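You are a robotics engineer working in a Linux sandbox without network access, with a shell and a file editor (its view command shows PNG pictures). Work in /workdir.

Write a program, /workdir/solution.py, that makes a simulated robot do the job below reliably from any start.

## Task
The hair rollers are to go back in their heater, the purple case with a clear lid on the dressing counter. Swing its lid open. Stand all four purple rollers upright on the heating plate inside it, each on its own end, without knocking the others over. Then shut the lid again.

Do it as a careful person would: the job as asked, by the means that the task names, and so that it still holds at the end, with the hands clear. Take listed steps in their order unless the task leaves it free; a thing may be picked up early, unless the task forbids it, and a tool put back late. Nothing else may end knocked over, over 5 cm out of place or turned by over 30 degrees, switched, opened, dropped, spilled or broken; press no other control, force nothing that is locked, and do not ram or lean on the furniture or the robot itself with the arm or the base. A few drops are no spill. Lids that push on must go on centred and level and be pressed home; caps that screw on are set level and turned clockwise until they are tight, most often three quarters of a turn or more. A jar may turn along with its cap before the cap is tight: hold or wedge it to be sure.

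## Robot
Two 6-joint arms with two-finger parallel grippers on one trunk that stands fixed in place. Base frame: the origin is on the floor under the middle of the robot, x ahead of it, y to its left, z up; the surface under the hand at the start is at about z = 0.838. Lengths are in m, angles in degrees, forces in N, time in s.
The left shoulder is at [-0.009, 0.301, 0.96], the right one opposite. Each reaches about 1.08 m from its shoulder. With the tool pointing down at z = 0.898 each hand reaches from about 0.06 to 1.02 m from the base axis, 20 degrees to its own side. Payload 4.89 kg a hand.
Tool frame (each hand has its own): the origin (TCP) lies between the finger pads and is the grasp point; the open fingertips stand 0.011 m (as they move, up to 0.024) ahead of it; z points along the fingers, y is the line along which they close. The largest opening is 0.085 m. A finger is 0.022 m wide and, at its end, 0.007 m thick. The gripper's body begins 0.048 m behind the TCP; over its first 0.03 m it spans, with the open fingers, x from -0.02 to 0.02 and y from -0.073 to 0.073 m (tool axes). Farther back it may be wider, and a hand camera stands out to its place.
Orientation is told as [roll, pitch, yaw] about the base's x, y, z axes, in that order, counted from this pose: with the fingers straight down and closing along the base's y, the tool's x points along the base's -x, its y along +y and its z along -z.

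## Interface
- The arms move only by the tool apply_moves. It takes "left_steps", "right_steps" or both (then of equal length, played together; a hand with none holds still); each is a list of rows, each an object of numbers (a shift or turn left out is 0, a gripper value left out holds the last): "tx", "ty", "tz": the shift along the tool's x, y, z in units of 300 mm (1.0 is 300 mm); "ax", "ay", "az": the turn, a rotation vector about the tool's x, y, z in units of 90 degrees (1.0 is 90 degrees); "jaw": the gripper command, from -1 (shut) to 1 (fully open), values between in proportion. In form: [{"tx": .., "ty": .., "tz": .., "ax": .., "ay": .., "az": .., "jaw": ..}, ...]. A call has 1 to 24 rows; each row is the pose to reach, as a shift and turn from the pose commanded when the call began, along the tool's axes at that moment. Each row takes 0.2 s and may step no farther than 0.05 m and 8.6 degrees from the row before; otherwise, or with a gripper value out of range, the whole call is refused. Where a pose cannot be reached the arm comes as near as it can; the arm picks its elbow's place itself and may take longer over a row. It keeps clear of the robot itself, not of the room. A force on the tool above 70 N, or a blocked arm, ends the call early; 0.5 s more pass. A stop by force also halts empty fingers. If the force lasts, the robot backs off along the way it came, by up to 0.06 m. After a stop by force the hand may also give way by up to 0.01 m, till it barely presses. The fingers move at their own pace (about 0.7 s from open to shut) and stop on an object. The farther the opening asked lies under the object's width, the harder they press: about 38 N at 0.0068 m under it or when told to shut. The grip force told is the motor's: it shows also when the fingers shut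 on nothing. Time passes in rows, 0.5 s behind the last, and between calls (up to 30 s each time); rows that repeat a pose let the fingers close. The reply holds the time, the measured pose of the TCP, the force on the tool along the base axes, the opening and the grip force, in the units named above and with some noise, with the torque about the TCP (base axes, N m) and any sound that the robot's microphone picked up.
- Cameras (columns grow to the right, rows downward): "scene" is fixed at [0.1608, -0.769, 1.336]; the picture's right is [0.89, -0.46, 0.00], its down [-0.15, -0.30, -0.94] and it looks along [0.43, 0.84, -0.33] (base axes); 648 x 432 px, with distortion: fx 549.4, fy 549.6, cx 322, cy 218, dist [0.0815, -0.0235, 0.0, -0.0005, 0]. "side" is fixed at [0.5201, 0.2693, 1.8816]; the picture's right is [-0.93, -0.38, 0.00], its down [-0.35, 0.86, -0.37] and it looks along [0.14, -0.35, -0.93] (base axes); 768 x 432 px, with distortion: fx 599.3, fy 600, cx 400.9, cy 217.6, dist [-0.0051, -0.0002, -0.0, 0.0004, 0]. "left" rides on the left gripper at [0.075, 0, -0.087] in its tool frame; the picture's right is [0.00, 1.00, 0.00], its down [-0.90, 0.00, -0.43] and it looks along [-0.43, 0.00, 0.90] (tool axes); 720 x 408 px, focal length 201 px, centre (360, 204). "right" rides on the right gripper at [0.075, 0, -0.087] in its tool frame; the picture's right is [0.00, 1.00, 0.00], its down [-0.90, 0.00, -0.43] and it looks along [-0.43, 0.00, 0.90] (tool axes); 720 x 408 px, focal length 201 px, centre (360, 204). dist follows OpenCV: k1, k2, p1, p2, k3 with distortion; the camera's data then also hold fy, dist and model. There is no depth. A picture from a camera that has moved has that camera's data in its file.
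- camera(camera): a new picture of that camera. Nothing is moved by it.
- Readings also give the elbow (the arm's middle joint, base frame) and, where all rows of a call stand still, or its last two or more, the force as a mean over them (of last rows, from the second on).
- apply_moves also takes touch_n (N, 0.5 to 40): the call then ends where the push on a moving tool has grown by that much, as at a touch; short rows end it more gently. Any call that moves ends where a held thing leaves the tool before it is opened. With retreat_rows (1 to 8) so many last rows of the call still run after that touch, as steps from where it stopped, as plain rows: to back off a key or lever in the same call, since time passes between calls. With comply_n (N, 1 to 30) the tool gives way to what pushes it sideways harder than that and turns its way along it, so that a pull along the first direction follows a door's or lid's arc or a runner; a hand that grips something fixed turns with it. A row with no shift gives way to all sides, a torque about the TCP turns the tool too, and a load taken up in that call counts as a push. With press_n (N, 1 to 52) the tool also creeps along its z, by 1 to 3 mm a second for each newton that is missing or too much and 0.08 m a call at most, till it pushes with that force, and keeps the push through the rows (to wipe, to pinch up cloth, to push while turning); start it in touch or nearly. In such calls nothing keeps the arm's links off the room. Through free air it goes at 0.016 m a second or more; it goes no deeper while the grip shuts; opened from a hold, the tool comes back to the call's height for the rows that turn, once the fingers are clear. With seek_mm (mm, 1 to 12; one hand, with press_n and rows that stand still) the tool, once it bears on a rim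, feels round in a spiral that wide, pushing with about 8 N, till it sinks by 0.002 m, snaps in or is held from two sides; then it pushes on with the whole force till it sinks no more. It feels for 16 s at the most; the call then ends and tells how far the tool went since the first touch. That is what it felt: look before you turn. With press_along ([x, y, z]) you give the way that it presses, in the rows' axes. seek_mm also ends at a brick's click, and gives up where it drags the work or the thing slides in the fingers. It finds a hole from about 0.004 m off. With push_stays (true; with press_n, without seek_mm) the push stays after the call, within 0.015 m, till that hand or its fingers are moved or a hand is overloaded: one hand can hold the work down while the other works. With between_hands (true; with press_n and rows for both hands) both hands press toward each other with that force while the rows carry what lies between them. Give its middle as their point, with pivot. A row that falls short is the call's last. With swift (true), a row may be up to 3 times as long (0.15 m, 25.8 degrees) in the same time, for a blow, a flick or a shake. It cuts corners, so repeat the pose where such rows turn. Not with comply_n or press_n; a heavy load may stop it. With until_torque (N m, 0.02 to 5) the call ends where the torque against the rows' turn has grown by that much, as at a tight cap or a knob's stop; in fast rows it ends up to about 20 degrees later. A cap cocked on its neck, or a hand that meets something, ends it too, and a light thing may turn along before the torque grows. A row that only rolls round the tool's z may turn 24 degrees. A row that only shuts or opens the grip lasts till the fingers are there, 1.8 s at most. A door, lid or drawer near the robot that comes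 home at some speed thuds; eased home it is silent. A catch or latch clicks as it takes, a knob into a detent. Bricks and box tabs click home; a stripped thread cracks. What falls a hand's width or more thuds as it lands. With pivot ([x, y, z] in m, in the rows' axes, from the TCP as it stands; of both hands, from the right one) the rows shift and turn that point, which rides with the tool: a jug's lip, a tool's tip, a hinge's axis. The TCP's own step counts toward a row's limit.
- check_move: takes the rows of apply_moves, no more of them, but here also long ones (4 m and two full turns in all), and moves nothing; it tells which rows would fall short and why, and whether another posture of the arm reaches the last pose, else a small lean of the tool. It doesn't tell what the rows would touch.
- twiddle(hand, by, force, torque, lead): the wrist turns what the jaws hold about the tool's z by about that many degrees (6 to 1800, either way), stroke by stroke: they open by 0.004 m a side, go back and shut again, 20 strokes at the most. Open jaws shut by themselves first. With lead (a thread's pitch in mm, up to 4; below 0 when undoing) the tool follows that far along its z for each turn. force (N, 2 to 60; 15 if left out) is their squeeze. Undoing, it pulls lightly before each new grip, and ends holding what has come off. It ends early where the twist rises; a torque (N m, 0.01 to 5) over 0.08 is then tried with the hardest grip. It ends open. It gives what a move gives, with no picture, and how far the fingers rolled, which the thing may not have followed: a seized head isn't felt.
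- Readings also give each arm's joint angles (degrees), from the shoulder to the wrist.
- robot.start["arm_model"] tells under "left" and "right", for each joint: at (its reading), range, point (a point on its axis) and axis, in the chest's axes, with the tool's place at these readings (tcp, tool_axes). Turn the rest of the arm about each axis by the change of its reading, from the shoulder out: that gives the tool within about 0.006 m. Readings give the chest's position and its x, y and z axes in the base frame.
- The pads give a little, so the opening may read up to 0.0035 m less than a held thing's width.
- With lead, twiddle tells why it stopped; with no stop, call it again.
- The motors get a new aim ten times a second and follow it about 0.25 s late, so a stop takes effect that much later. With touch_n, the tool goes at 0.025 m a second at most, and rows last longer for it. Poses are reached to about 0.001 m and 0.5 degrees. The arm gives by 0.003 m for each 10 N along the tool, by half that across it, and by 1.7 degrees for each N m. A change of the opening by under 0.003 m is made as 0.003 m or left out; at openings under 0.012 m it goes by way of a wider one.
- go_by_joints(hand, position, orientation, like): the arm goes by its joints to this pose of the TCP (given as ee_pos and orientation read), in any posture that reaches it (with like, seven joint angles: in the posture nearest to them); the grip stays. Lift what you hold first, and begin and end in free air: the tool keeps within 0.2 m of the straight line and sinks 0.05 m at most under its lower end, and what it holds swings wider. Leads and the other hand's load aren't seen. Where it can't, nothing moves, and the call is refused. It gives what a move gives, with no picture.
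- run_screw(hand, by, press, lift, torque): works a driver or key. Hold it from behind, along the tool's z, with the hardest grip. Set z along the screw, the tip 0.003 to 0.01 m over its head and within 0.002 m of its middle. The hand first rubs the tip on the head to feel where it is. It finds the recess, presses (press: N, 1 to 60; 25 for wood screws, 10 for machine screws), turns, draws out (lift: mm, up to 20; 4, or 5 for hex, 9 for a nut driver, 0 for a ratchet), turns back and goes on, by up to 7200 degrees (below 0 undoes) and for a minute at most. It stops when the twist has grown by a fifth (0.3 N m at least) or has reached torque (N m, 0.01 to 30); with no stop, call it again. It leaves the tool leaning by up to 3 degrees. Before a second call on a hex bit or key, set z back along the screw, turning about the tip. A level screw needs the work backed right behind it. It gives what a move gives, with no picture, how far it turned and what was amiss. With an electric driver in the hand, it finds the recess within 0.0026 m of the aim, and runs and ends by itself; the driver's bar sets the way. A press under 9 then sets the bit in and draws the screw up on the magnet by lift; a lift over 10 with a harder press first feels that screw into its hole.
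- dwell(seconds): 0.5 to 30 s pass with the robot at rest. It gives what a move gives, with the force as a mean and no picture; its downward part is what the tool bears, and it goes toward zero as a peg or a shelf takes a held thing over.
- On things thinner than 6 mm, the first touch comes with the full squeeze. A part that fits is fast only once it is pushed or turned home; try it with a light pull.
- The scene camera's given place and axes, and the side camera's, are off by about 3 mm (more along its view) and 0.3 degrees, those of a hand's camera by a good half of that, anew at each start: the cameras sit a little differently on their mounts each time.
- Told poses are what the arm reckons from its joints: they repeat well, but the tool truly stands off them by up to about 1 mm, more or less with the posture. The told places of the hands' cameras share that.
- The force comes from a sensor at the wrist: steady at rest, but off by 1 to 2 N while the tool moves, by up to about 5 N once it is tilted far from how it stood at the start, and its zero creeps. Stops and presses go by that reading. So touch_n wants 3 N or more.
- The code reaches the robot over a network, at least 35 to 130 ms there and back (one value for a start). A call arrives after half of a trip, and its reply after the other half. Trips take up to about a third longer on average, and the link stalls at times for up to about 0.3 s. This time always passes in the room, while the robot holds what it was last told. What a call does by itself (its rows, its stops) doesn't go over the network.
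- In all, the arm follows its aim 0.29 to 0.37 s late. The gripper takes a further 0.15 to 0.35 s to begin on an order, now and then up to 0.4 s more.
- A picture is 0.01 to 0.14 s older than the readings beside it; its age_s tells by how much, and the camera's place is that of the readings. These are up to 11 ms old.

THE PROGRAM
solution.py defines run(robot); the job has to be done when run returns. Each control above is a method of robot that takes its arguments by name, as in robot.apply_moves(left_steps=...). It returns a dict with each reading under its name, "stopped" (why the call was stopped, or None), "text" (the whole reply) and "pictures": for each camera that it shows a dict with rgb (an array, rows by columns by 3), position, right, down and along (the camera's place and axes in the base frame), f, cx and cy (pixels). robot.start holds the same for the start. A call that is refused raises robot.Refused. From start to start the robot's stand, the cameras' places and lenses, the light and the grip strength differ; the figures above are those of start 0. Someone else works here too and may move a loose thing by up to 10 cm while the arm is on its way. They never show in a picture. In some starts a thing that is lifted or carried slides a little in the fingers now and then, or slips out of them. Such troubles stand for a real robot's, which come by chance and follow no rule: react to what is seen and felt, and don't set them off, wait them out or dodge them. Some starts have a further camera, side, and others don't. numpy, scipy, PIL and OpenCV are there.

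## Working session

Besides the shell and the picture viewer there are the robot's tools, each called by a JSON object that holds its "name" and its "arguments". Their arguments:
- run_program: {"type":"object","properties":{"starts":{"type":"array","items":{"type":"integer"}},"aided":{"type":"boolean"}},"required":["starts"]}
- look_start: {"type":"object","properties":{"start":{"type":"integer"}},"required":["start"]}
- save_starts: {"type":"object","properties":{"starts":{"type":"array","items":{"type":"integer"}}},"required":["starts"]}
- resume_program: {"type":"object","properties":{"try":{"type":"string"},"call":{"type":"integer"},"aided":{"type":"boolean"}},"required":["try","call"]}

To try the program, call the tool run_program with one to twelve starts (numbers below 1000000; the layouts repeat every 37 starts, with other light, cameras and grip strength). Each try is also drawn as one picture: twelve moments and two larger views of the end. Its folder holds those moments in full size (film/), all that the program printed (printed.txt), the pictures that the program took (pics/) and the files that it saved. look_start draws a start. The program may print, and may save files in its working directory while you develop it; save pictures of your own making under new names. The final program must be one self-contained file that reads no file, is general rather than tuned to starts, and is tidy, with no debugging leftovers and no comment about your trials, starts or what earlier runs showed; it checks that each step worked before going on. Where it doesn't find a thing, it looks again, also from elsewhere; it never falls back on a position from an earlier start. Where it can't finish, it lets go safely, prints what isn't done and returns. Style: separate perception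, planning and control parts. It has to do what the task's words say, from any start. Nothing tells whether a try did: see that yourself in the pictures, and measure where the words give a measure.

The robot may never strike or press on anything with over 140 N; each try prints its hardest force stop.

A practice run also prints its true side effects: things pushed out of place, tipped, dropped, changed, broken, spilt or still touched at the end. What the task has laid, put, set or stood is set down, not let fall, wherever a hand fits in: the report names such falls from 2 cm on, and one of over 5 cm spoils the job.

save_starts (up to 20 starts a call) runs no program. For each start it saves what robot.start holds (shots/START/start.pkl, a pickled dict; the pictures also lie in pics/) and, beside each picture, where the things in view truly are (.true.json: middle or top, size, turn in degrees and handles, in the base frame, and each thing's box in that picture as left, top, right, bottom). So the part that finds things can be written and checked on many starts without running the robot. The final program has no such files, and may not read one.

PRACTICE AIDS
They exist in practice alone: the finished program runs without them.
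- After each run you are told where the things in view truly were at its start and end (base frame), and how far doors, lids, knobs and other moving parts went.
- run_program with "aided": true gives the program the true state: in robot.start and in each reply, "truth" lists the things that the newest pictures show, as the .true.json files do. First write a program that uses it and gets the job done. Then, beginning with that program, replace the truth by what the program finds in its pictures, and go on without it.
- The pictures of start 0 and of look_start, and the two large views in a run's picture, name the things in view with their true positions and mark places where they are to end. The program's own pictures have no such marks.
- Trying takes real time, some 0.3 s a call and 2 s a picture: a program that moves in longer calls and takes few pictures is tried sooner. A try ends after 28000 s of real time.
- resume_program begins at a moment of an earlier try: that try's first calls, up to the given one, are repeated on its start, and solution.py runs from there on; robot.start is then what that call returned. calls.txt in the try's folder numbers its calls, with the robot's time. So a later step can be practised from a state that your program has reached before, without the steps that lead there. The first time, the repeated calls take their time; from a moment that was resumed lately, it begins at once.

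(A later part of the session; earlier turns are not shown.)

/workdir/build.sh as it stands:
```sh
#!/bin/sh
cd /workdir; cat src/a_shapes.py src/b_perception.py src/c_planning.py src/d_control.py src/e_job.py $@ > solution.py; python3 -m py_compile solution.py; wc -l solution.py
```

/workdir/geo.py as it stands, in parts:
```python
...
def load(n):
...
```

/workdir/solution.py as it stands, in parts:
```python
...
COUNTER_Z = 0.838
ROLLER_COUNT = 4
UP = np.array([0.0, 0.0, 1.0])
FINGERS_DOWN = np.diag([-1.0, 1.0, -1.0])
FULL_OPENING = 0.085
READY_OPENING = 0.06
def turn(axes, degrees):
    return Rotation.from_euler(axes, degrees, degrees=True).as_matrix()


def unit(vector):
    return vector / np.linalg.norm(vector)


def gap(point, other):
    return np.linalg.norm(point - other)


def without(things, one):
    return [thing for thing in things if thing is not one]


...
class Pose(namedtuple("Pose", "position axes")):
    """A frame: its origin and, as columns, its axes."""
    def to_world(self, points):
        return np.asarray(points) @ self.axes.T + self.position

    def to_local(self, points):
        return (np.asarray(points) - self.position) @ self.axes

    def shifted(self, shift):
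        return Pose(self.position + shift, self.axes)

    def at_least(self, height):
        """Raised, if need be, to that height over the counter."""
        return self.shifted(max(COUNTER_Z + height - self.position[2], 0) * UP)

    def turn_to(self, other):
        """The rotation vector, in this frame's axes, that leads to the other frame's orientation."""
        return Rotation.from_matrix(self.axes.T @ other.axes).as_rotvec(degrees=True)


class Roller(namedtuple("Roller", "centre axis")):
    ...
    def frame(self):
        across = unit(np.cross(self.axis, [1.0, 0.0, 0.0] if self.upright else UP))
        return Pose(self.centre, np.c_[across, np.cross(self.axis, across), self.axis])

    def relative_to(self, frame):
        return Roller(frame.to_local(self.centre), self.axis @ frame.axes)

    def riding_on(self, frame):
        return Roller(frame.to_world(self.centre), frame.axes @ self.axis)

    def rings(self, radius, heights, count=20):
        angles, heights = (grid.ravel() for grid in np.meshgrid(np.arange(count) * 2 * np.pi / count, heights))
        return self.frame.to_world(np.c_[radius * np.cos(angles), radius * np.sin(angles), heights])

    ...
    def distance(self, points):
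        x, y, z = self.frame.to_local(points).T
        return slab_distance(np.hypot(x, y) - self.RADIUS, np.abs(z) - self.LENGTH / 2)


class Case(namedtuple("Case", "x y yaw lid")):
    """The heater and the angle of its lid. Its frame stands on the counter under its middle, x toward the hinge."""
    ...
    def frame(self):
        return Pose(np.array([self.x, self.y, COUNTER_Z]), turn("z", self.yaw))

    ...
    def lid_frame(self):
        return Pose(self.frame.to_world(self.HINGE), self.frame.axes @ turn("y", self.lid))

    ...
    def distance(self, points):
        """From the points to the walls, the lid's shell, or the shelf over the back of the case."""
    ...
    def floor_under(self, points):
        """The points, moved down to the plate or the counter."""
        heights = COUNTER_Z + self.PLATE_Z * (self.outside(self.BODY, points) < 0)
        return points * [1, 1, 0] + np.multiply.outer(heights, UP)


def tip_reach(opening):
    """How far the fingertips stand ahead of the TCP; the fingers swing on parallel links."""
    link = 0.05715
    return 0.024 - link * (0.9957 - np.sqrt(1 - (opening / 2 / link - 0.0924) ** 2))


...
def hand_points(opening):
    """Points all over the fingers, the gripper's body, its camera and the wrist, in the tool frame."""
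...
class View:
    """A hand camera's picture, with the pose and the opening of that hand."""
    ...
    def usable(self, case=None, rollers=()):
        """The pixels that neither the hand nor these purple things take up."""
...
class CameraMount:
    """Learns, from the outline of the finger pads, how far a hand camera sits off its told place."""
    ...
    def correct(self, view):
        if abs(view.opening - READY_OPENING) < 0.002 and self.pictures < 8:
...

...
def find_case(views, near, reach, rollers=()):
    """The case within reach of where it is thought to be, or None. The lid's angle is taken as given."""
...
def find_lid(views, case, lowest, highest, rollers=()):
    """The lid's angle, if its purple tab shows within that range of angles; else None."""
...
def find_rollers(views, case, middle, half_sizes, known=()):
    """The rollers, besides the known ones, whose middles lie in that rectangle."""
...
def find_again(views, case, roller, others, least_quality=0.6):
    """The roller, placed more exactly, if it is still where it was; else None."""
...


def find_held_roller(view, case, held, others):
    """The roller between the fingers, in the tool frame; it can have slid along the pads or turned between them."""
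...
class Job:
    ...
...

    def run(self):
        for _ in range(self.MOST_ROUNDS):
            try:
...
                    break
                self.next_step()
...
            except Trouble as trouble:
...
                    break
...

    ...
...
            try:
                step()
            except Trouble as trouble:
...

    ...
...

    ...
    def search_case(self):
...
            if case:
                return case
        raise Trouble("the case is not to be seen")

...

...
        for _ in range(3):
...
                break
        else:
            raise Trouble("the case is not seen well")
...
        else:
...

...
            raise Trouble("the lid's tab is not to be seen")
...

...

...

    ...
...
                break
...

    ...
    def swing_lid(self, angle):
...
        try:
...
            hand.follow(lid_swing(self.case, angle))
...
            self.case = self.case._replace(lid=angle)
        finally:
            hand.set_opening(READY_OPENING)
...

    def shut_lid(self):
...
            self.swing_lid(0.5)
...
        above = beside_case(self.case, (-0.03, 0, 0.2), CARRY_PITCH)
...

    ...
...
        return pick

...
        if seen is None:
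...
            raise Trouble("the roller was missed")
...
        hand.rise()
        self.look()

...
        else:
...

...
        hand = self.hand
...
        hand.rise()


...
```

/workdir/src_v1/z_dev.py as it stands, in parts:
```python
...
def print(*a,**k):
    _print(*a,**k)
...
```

```bash
cd /workdir && cat > src/c_planning.py <<'E'
# ======================================================================================================================
# Planning: where the hand goes; nothing here touches the robot
# ======================================================================================================================

OPEN_ANGLE = 100.0
CARRY_HEIGHT = 0.175
CARRY_PITCH = 20.0
RIGHTING_PITCH = 45.0
FINGER_ROOM = 0.014
SLOTS = ((0.024, -0.063), (0.024, 0.021), (-0.024, -0.021), (-0.024, 0.063))

Grasp = namedtuple("Grasp", "pose opening width")
Load = namedtuple("Load", "roller width for_case")


def tool_axes(pitch, yaw):
    """Fingers down and leaning by pitch toward the heading yaw; the camera is on the side they lean away from."""
    return turn("yz", [-pitch, yaw]) @ FINGERS_DOWN


def beside_case(case, local, pitch):
    return Pose(case.frame.to_world(local), tool_axes(pitch, case.yaw))


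def parking_pose(name):
    return Pose(np.array([0.42, 0.48 if name == "left" else -0.48, COUNTER_Z + 0.38]), tool_axes(0, 0))


def room_lookouts():
    """Poses from which the case is searched for."""
    return [Pose(np.array([0.55, y, COUNTER_Z + 0.33]), tool_axes(20, 0)) for y in (0.0, -0.25, 0.25)]


def case_viewpoints(case, attempt):
    """Two looks into the case from outside the lid's sweep, from other places at each further attempt."""
    middle = (0.0, 0.03, -0.03)[attempt % 3]
    return [beside_case(case, (-0.065, middle + sideways, 0.225), 15) for sideways in (0.045, -0.045)]


def lid_viewpoints(case):
    """Two looks at the raised lid, in which the fingers do not hide its tab."""
    return [beside_case(case, (-0.1, sideways, 0.29), 55) for sideways in (-0.08, 0.08)]


def counter_areas(case):
    """The middles of the parts of the counter that are searched for rollers, the nearest in front of the case first."""
    offsets = [(-0.31, 0), (-0.17, 0), (-0.44, 0), (-0.17, -0.25), (-0.17, 0.25), (-0.38, -0.35), (-0.38, 0.35)]
    return [case.frame.position + [x, y, 0] for x, y in offsets]


def counter_viewpoints(case, middle, height):
    """Two looks down on that place, from no farther back than the front of the case."""
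    x = min(middle[0] + 0.04, case.x - 0.12)
    return [Pose(np.array([x, middle[1] + sideways, COUNTER_Z + height]), tool_axes(0, 0))
            for sideways in (-0.06, 0.06)]


def tab_grip(case):
    """The pads pinch the tab's side edges. The hand hardly turns with the lid: the tab pivots between the pads."""
    share = case.lid / OPEN_ANGLE
    axes = tool_axes(45 - 9.5 * share, case.yaw)
    pinch = case.lid_frame.to_world([-0.150 - 0.001 * share ** 2, 0, 0.004 + 0.0025 * share])
    return Pose(pinch - axes @ [-0.005, 0, 0.0218], axes)


def away_from_tab(case):
    """The shift that takes the open fingers from the tab out of the lid's way."""
    return case.frame.axes @ [-0.065, 0, np.interp(case.lid, (0, OPEN_ANGLE), (0.06, 0.02))]


def lid_swing(case, angle):
    steps = int(abs(angle - case.lid) / 4) + 1
    return [tab_grip(case._replace(lid=lid)) for lid in np.linspace(case.lid, angle, steps + 1)[1:]]


def clearance(pose, opening, things):
    """The least distance from the hand to these things, at that pose and on the way down to it."""
    rises = np.arange(0, max(COUNTER_Z + CARRY_HEIGHT - pose.position[2], 0) + 0.01, 0.015)
    points = (pose.to_world(hand_points(opening)) + np.multiply.outer(rises, UP)[:, None]).reshape(-1, 3)
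    return min(thing.distance(points).min() for thing in things)


def setback(pose, failures):
    """How much it counts against a pose that the hand was stopped on its way to similar ones."""
    return sum(0.02 * np.exp(-(gap(pose.position, failed.position) / 0.03) ** 2
                             - (np.linalg.norm(pose.turn_to(failed)) / 40) ** 2) for failed in failures)


def top_grasps(roller, case):
    """Ways to take a standing roller near its upper end, each with its merit."""
    point = roller.centre + 0.012 * np.sign(roller.axis[2]) * roller.axis
    for yaw, opening in itertools.product(range(-90, 91, 15), (READY_OPENING, 2 * Roller.RADIUS + FINGER_ROOM)):
        axes = tool_axes(CARRY_PITCH, case.yaw + yaw)
        yield 0.2 * opening - 2e-5 * abs(yaw), Grasp(Pose(point - 0.008 * axes[:, 2], axes), opening, 2 * Roller.RADIUS)


def low_grasp(point, pointing, closing, width, room):
    """Closes on that point of a lying roller's axis with the fingertips just clear of what the roller lies on.
    None where the pads would then hardly reach past the axis."""
    axes = np.c_[np.cross(closing, pointing), closing, pointing]
    sag = np.abs(axes[2, :2]) @ [0.011, (width + room) / 2 + 0.007]
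    overlap = (Roller.RADIUS - 0.004 - sag) / -pointing[2]
    pose = Pose(point + (overlap - tip_reach(width)) * pointing, axes)
    return Grasp(pose, width + room, width) if overlap > 0.004 else None


def lying_grasps(roller, case):
    """Ways to take a lying roller from above, by its sides or by its ends, each with its merit."""
    forward = case.frame.axes[:, 0]
    for lean, side in itertools.product((0, 10, 20), (1, -1)):
        pointing = tool_axes(lean, case.yaw)[:, 2]
        across = side * unit(np.cross(pointing, roller.axis))
        options = [(0.2 * room - 0.1 * abs(along),
                    low_grasp(roller.centre + along * roller.axis, pointing, across, 2 * Roller.RADIUS, room))
                   for along in (0, 0.011, -0.011, 0.022, -0.022) for room in (0.03, FINGER_ROOM, 0.008)]
        if roller.tilt > 80:
            square = unit(pointing - (pointing @ roller.axis) * roller.axis)
            options += [(-0.1 * abs(aside), low_grasp(roller.centre + aside * across, square, side * roller.axis,
                                                      Roller.LENGTH, FINGER_ROOM)) for aside in (0, 0.005, -0.005)]
        yield from ((merit, grasp) for merit, grasp in options if grasp and grasp.pose.axes[:, 0] @ forward < 0.35)


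def righting_grasps(roller, case):
    """Takes a roller that lies toward the case aslant by its far end, so that a quarter turn of the hand stands it."""
    toward = roller.axis * np.sign(roller.axis @ case.frame.axes[:, 0])
    if toward @ case.frame.axes[:, 0] > 0.85:
        axes = tool_axes(-RIGHTING_PITCH, np.degrees(np.arctan2(toward[1], toward[0])))
        for room in (0.03, FINGER_ROOM):
            grasp = low_grasp(roller.centre + 0.014 * toward, axes[:, 2], axes[:, 1], 2 * Roller.RADIUS, room)
            yield 0.03 + 0.2 * room, grasp


def best_grasp(roller, case, others, free_spots, failures):
    """The best way to take the roller that keeps the hand clear of the case and the other rollers, or None."""
    options = list(top_grasps(roller, case) if roller.tilt < 35 else lying_grasps(roller, case))
    if roller.tilt > 80 and any(gap(spot, roller.centre) < 0.06 for spot in free_spots):
        options += righting_grasps(roller, case)
    rated = [(merit, clearance(grasp.pose, grasp.opening, [case, *others]), grasp) for merit, grasp in options]
    rated = [(merit + min(room, 0.012) - setback(grasp.pose, failures), grasp)
             for merit, room, grasp in rated if room > 0.0005]
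    return max(rated, key=lambda pair: pair[0])[1] if rated else None


def next_pick(case, inside, outside, free_spots, failures):
    """The roller to take next and how. Fallen rollers leave the case first, if need be after those in their way."""
    fallen = [roller for roller in inside if not roller.upright]
    if fallen:
        wanted = sorted(inside, key=lambda roller: (roller.upright, gap(roller.centre, fallen[0].centre)))
    else:
        wanted = sorted(outside, key=lambda roller: (not roller.upright, gap(roller.centre, case.frame.position)))
    for roller in wanted:
        grasp = best_grasp(roller, case, without(inside + outside, roller), free_spots, failures)
        if grasp:
            return roller, grasp
    return None


def as_gripped(roller, tool, width):
    """The roller in the tool frame, once the pads have centred and straightened it."""
    centre, axis = roller.relative_to(tool)
    return Roller(centre * [1, 0, 1], unit(axis * ([0, 1, 0] if width == Roller.LENGTH else [1, 0, 1])))


def setting_pose(load, foot, yaw):
    """The hand's pose at which its roller stands on that place or, if the hand would lean too far, lies along yaw."""
    x, _, z = load.roller.axis
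    lean = (np.degrees(np.arctan2(x, z)) + 90) % 180 - 90
    if load.width == Roller.LENGTH:
        axes, height = tool_axes(0, yaw + 90), Roller.RADIUS
    elif abs(lean) > RIGHTING_PITCH + 10:
        axes, height = tool_axes(lean - 90 * np.sign(lean), yaw), Roller.RADIUS
    else:
        axes, height = tool_axes(lean, yaw), Roller.LENGTH / 2
    return Pose(foot + height * UP - axes @ load.roller.centre, axes)


def room_to_set(load, pose, things):
    """The least distance from these things to the roller and to the hand that lets go of it at that pose."""
    body = load.roller.riding_on(pose).rings(Roller.RADIUS, np.linspace(-0.5, 0.5, 5) * Roller.LENGTH)
    return min(clearance(pose, load.width + FINGER_ROOM, things), *(thing.distance(body).min() for thing in things))


def pose_on_plate(case, load, rollers, failures):
    """Stands the roller on the next place of a zigzag, back row first, else wherever there is most room; or None."""
    def pose_at(slot):
        return setting_pose(load, case.frame.to_world([*slot, case.PLATE_Z]), case.yaw)

    def room(pose):
        return room_to_set(load, pose, [case, *rollers]) - setback(pose, failures) / 2

    pose = next((pose for pose in map(pose_at, SLOTS) if room(pose) > 0.008), None)
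    if pose is None:
        anywhere = itertools.product((0.032, 0.024, 0, -0.024, -0.032), np.arange(-0.07, 0.071, 0.01))
        pose = max(map(pose_at, anywhere), key=room)
    return pose if room(pose) > 0.002 else None


def pose_on_counter(case, load, rollers, free_spots, failures):
    """Sets the roller on the free spot with the most room around it and toward the case; or None."""
    def merit(pose):
        x, y, _ = case.frame.to_local(pose.position)
        nearest = min([0.1] + [gap(pose.position[:2], roller.centre[:2]) for roller in rollers])
        return nearest + min(-x, 0.3) - 0.2 * abs(y) - 5 * setback(pose, failures)

    poses = [setting_pose(load, spot, case.yaw) for spot in free_spots]
    return max((pose for pose in poses if room_to_set(load, pose, [case, *rollers]) > 0.004), key=merit, default=None)


E
cat > src/d_control.py <<'E'
# ======================================================================================================================
# Control: moving a hand and taking its pictures
# ======================================================================================================================

class Trouble(Exception):
    """A step did not work out; the job looks again and goes on from what it sees."""


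def line(start, goal, step, step_angle=7.0):
    rotation = start.turn_to(goal)
    count = int(max(gap(start.position, goal.position) / step, np.linalg.norm(rotation) / step_angle)) + 1
    return [Pose(start.position + share * (goal.position - start.position),
                 start.axes @ Rotation.from_rotvec(share * rotation, degrees=True).as_matrix())
            for share in np.arange(1, count + 1) / count]


class Hand:
    """One arm with its gripper and camera. Both hands share the dict of the latest readings."""

    MOST_ROWS = 24
    TOUCH_STOP = "as much as was asked"

    def __init__(self, robot, name, readings):
        self.robot, self.name, self.readings = robot, name, readings
        self.mount = CameraMount()

    @property
    def pose(self):
        return Pose(np.array(self.readings[self.name + "_ee_pos"]),
                    turn("xyz", self.readings[self.name + "_orientation"]) @ FINGERS_DOWN)

    @property
    def opening(self):
        return self.readings[self.name + "_opening"]

    def holds(self, width):
        return abs(self.opening - width) < 0.004 and self.readings[self.name + "_finger_force"] > 5

    def view_in(self, reply):
        view = View(reply["pictures"][self.name], self.pose, self.opening)
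        self.mount.correct(view)
        return view

    def look(self):
        return self.view_in(self.robot.camera(camera=self.name))

    def send(self, rows, opening=None, **options):
        """Plays the rows and tells whether a touch ended them; any other stop is trouble."""
        if opening is not None:
            rows = [{**rows[0], "jaw": float(2 * opening / FULL_OPENING - 1)}, *rows[1:]]
        try:
            self.readings.update(self.robot.apply_moves(**{self.name + "_steps": rows}, **options))
        except self.robot.Refused as refusal:
            raise Trouble(f"a move was refused ({refusal})") from refusal
        stopped = self.readings["stopped"]
        if stopped and self.TOUCH_STOP not in stopped:
            raise Trouble(stopped)
        return bool(stopped)

    def follow(self, poses, opening=None, **options):
        """Goes through the poses and tells whether a touch ended the move."""
        for first in range(0, len(poses), self.MOST_ROWS):
            here = self.pose
            steps = [[*here.to_local(pose.position) / 0.3, *here.turn_to(pose) / 90]
                     for pose in poses[first:first + self.MOST_ROWS]]
            rows = [dict(zip(("tx", "ty", "tz", "ax", "ay", "az"), map(float, step))) for step in steps]
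            if self.send(rows, opening, **options):
                return True
        if gap(self.pose.position, poses[-1].position) > 0.008 or np.linalg.norm(self.pose.turn_to(poses[-1])) > 5:
            raise Trouble(f"the {self.name} hand fell short of its goal")
        return False

    def move(self, *goals, opening=None, step=0.035):
        """Straight from goal to goal, through free air."""
        legs = [line(start, goal, step) for start, goal in zip((self.pose, *goals), goals)]
        self.follow(list(itertools.chain(*legs)), opening)

    def rise(self):
        raised = self.pose.at_least(CARRY_HEIGHT)
        if gap(self.pose.position, raised.position) > 0.003:
            self.move(raised, step=0.02)

    def travel(self, goal, opening=None):
        """Up, across and down, so as to pass over what stands on the counter."""
        self.rise()
        self.move(goal.at_least(CARRY_HEIGHT), goal, opening=opening)

    def feel_toward(self, goal, force=4.0):
        """Goes slowly toward the goal and tells whether something stopped it. A touch has to repeat to count."""
        touches = []
        while len(touches) < 2 or gap(*touches[-2:]) > 0.002:
            touched = self.follow(line(self.pose, goal, 0.005), touch_n=force)
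            if not touched or gap(self.pose.position, goal.position) < 0.001:
                return False
            touches.append(self.pose.position)
        return True

    def press_down(self, force):
        self.send([{}] * 10, press_n=force, press_along=(-UP @ self.pose.axes).tolist())

    def set_opening(self, opening):
        self.send([{}], opening)

    def grip(self, width, opening):
        """Shuts the fingers and tells whether they hold something that wide; if not, they go back to that opening."""
        self.set_opening(0)
        if self.holds(width):
            return True
        self.set_opening(opening)
        return False


E
cat > src/e_job.py <<'E'
# ======================================================================================================================
# The job: each round looks at the case, and does the next thing that is still undone
# ======================================================================================================================

class Job:
    MOST_ROUNDS = 45
    MOST_TROUBLES_IN_A_ROW = 7

    def __init__(self, robot):
        readings = dict(robot.start)
        self.start = robot.start
        self.hands = {name: Hand(robot, name, readings) for name in ("left", "right")}
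        self.hand = None
        self.case = None
        self.lid_known = False
        self.inside, self.outside = [], []
        self.load = None
        self.free_spots = []  # places on the counter from which standing rollers were lifted
        self.failures = []  # poses that the hand could not get to or grip at
        self.troubles = 0

    @property
    def standing(self):
        return sum(roller.upright for roller in self.inside)

    @property
    def lid_open(self):
        return self.lid_known and self.case.lid > OPEN_ANGLE - 10

    def undone(self):
        missing = []
        if self.standing < ROLLER_COUNT:
            missing.append(f"{ROLLER_COUNT - self.standing} of the rollers not seen standing on the plate")
        if not (self.lid_known and self.case.lid < 1):
            missing.append("lid not seen shut")
        return missing

    def run(self):
        for _ in range(self.MOST_ROUNDS):
            try:
                self.survey_case()
                if not self.undone():
                    break
                self.next_step()
                self.troubles = 0
            except Trouble as trouble:
                print("Trouble:", trouble)
                self.troubles += 1
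                if self.load and not self.hand.holds(self.load.width):
                    self.load = None
                if self.troubles == self.MOST_TROUBLES_IN_A_ROW:
                    break
        self.withdraw()
        print("Not done: " + "; ".join(self.undone()) if self.undone() else "The rollers stand in the shut case.")

    def next_step(self):
        if self.load:
            self.put_down()
        elif self.standing >= ROLLER_COUNT:
            self.shut_lid()
        elif not self.lid_open:
            self.swing_lid(OPEN_ANGLE)
        else:
            self.pick_up(*self.choose_pick())
            self.put_down()

    def withdraw(self):
        """Sets down whatever is still held, and takes the hand out of the way."""
        if self.load:
            self.load = self.load._replace(for_case=False)
        for step in (self.put_down,) * 2 * bool(self.load) + (self.park,):
            try:
                step()
            except Trouble as trouble:
                print("Trouble while withdrawing:", trouble)

    def park(self):
        if self.hand:
            self.hand.travel(parking_pose(self.hand.name))

    # Looking

    def choose_hand(self, y):
        """Keeps to one hand, unless the work lies far on the other's side; the idle hand is parked."""
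        near, far = (self.hands[name] for name in (("left", "right") if y > 0 else ("right", "left")))
        if self.hand is None or (self.hand is far and abs(y) > 0.25 and not self.load):
            far.travel(parking_pose(far.name), READY_OPENING)
            self.hand = near

    def look(self):
        view = self.hand.look()
        if self.load:
            self.check_load(view)
            view.clear = view.usable(rollers=[self.load.roller.riding_on(view.tool)])
        return view

    def look_from(self, poses):
        self.choose_hand(np.mean([pose.position[1] for pose in poses]))
        views = []
        for pose in poses:
            self.hand.travel(pose, None if self.load else READY_OPENING)
            views.append(self.look())
        return views

    def search_case(self):
        """Where the case roughly is, anywhere in front of the robot."""
        ahead = Case(0.75, 0.0, 0.0, self.case.lid if self.case else 0.0)
        first_sight = [] if self.hand else [[hand.view_in(self.start) for hand in self.hands.values()]]
        for views in itertools.chain(first_sight, (self.look_from([pose]) for pose in room_lookouts())):
            case = find_case(views, ahead, 0.4)
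            if case:
                return case
        raise Trouble("the case is not to be seen")

    def track_case(self, case):
        """Takes the case's new place, with its contents, and tells how far it has moved."""
        moved = gap(case.frame.position, self.case.frame.position)
        self.inside = [roller.relative_to(self.case.frame).riding_on(case.frame) for roller in self.inside]
        self.case = case
        return moved

    def survey_case(self):
        """Finds the case, the state of its lid and the rollers in it afresh."""
        self.case = self.case or self.search_case()
        self.choose_hand(self.case.y)
        for _ in range(3):
            views = self.look_from(case_viewpoints(self.case, self.troubles))
            case = find_case(views, self.case, 0.13)
            if self.track_case(case or self.search_case()) < 0.02 and case:
                break
        else:
            raise Trouble("the case is not seen well")
        if not self.lid_known:
            self.measure_lid(views)
        if self.lid_open:
            rollers = find_rollers(views, self.case, self.case.frame.position, (0.09, 0.13))
            self.inside = [roller for roller in rollers if self.case.holds(roller)]
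        else:
            self.inside = [roller for roller in self.inside
                           if find_again(views, self.case, roller, without(self.inside, roller), least_quality=0.25)]

    def measure_lid(self, views_from_above):
        angle = find_lid(views_from_above, self.case, 0, 45, self.inside)
        if angle is None:
            angle = find_lid(self.look_from(lid_viewpoints(self.case)), self.case, 35, 110, self.inside)
        if angle is None:
            raise Trouble("the lid's tab is not to be seen")
        self.case, self.lid_known = self.case._replace(lid=angle), True

    def check_lid(self):
        """Makes sure, from in front of the tab, that the case and its lid are as they are thought to be."""
        views = [self.look()]
        case = find_case(views, self.case, 0.13, self.inside)
        if case is None or gap(case.frame.position, self.case.frame.position) > 0.012:
            raise Trouble("the case is not where it was")
        if find_lid(views, case, case.lid - 10, case.lid + 10, self.inside) is None:
            raise Trouble("the lid is not at the angle that it should have")

    def check_load(self, view):
        """Notices where the roller has slid or turned in the fingers; a turned one is stood down and taken anew."""
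        held = self.load.roller
        seen, quality = find_held_roller(view, self.case, held, self.inside + self.outside)
        if quality > 0.7 and abs(seen.axis @ held.axis) < np.cos(np.radians(15)):
            self.load = Load(seen, self.load.width, for_case=False)
        elif quality > 0.7 and gap(seen.centre, held.centre) > 0.006:
            self.load = self.load._replace(roller=Roller(seen.centre, held.axis))

    def rollers_around(self, middle, height, half_sizes):
        views = self.look_from(counter_viewpoints(self.case, middle, height))
        rollers = find_rollers(views, self.case, middle, half_sizes, self.inside)
        return [roller for roller in rollers if not self.case.holds(roller)]

    def search_counter(self, thorough):
        """Looks over the counter, part by part, till it sees rollers; a fallen one is looked at more closely."""
        for middle in counter_areas(self.case)[:None if thorough else 1]:
            self.outside = self.rollers_around(middle, 0.27, (0.19, 0.3))
            if self.outside:
                break
        if thorough and self.outside and not any(roller.upright for roller in self.outside):
            nearest = min(self.outside, key=lambda roller: gap(roller.centre, self.case.frame.position))
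            self.outside = self.rollers_around(nearest.centre, 0.22, (0.15, 0.2)) or self.outside

    # The lid

    def swing_lid(self, angle):
        hand, grip = self.hand, tab_grip(self.case)
        self.lid_known = False
        hand.move(grip.shifted(away_from_tab(self.case)), opening=READY_OPENING)
        self.check_lid()
        try:
            if hand.feel_toward(grip) or not hand.grip(Case.TAB_WIDTH, READY_OPENING):
                raise Trouble("the lid's tab was missed")
            hand.follow(lid_swing(self.case, angle))
            if not hand.holds(Case.TAB_WIDTH):
                raise Trouble("the lid's tab slipped out of the fingers")
            self.case = self.case._replace(lid=angle)
        finally:
            hand.set_opening(READY_OPENING)
            hand.move(hand.pose.shifted(away_from_tab(self.case)), step=0.02)
        self.check_lid()
        self.lid_known = True

    def shut_lid(self):
        """Swings the lid down and presses it home; the next survey shows whether it is shut."""
        if self.case.lid > 8:
            self.swing_lid(0.5)
        self.lid_known = False
        above = beside_case(self.case, (-0.03, 0, 0.2), CARRY_PITCH)
        self.hand.travel(above, opening=0)
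        if not self.hand.feel_toward(above.shifted(-0.06 * UP)):
            raise Trouble("the lid is not under the fingers")
        self.hand.press_down(8)
        self.hand.move(above)

    # The rollers

    def choose_pick(self):
        self.search_counter(thorough=self.standing == len(self.inside))
        pick = next_pick(self.case, self.inside, self.outside, self.free_spots, self.failures)
        if pick is None:
            raise Trouble("no roller is to be seen that the fingers can get at")
        return pick

    def pick_up(self, roller, grasp):
        hand, others = self.hand, without(self.inside + self.outside, roller)
        foot = self.case.floor_under(roller.centre)
        self.failures.append(grasp.pose)
        hand.travel(grasp.pose.at_least(foot[2] - COUNTER_Z + 0.112), grasp.opening)
        seen = find_again([self.look()], self.case, roller, others)
        if seen is None:
            raise Trouble("the roller is not where it was")
        if hand.feel_toward(grasp.pose.shifted(seen.centre - roller.centre)):
            raise Trouble("something is in the way of the fingers")
        if find_again([self.look()], self.case, seen, others, least_quality=0.5) is None:
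            raise Trouble("the roller is not between the fingers")
        if not hand.grip(grasp.width, grasp.opening):
            raise Trouble("the roller was missed")
        self.failures.pop()
        from_counter = roller.upright and not self.case.holds(roller)
        self.load = Load(as_gripped(seen, hand.pose, grasp.width), grasp.width, for_case=from_counter)
        self.inside, self.outside = without(self.inside, roller), without(self.outside, roller)
        if from_counter:
            self.free_spots.append(foot)
        hand.rise()
        self.look()

    def put_down(self):
        """A roller that stood on the counter goes on the plate; any other is laid or stood on the counter first."""
        if self.load.for_case:
            views = self.look_from([beside_case(self.case, (-0.1, 0, 0.19), CARRY_PITCH)])
            case = find_case(views, self.case, 0.13, self.inside)
            if case is None or self.track_case(case) > 0.01:
                raise Trouble("the case is not where it was")
        rollers = self.inside + self.outside
        if self.load.for_case:
            pose = pose_on_plate(self.case, self.load, rollers, self.failures)
        else:
            pose = pose_on_counter(self.case, self.load, rollers, self.free_spots, self.failures)
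        if pose is None:
            raise Trouble("there is no room to set the roller down")
        self.set_down(pose)

    def set_down(self, pose):
        """Lets go only once the roller is felt to rest at about the right height."""
        hand = self.hand
        hand.travel(pose.at_least(CARRY_HEIGHT))
        landed = hand.feel_toward(pose.shifted(-0.012 * UP), force=3.5)
        if not hand.holds(self.load.width):
            raise Trouble("the roller slipped out of the fingers")
        if not landed or hand.pose.position[2] > pose.position[2] + 0.022:
            self.failures.append(pose)
            raise Trouble("the roller did not come to rest where it should")
        hand.set_opening(self.load.width + FINGER_ROOM)
        self.load = None
        hand.rise()


def run(robot):
    Job(robot).run()
E
./build.sh && awk 'length>120{print FILENAME": "FNR": "length}' solution.py; python3 -m pyflakes solution.py 2>&1 | head
```

```text
1124 solution.py
python3.13: No module named pyflakes
```

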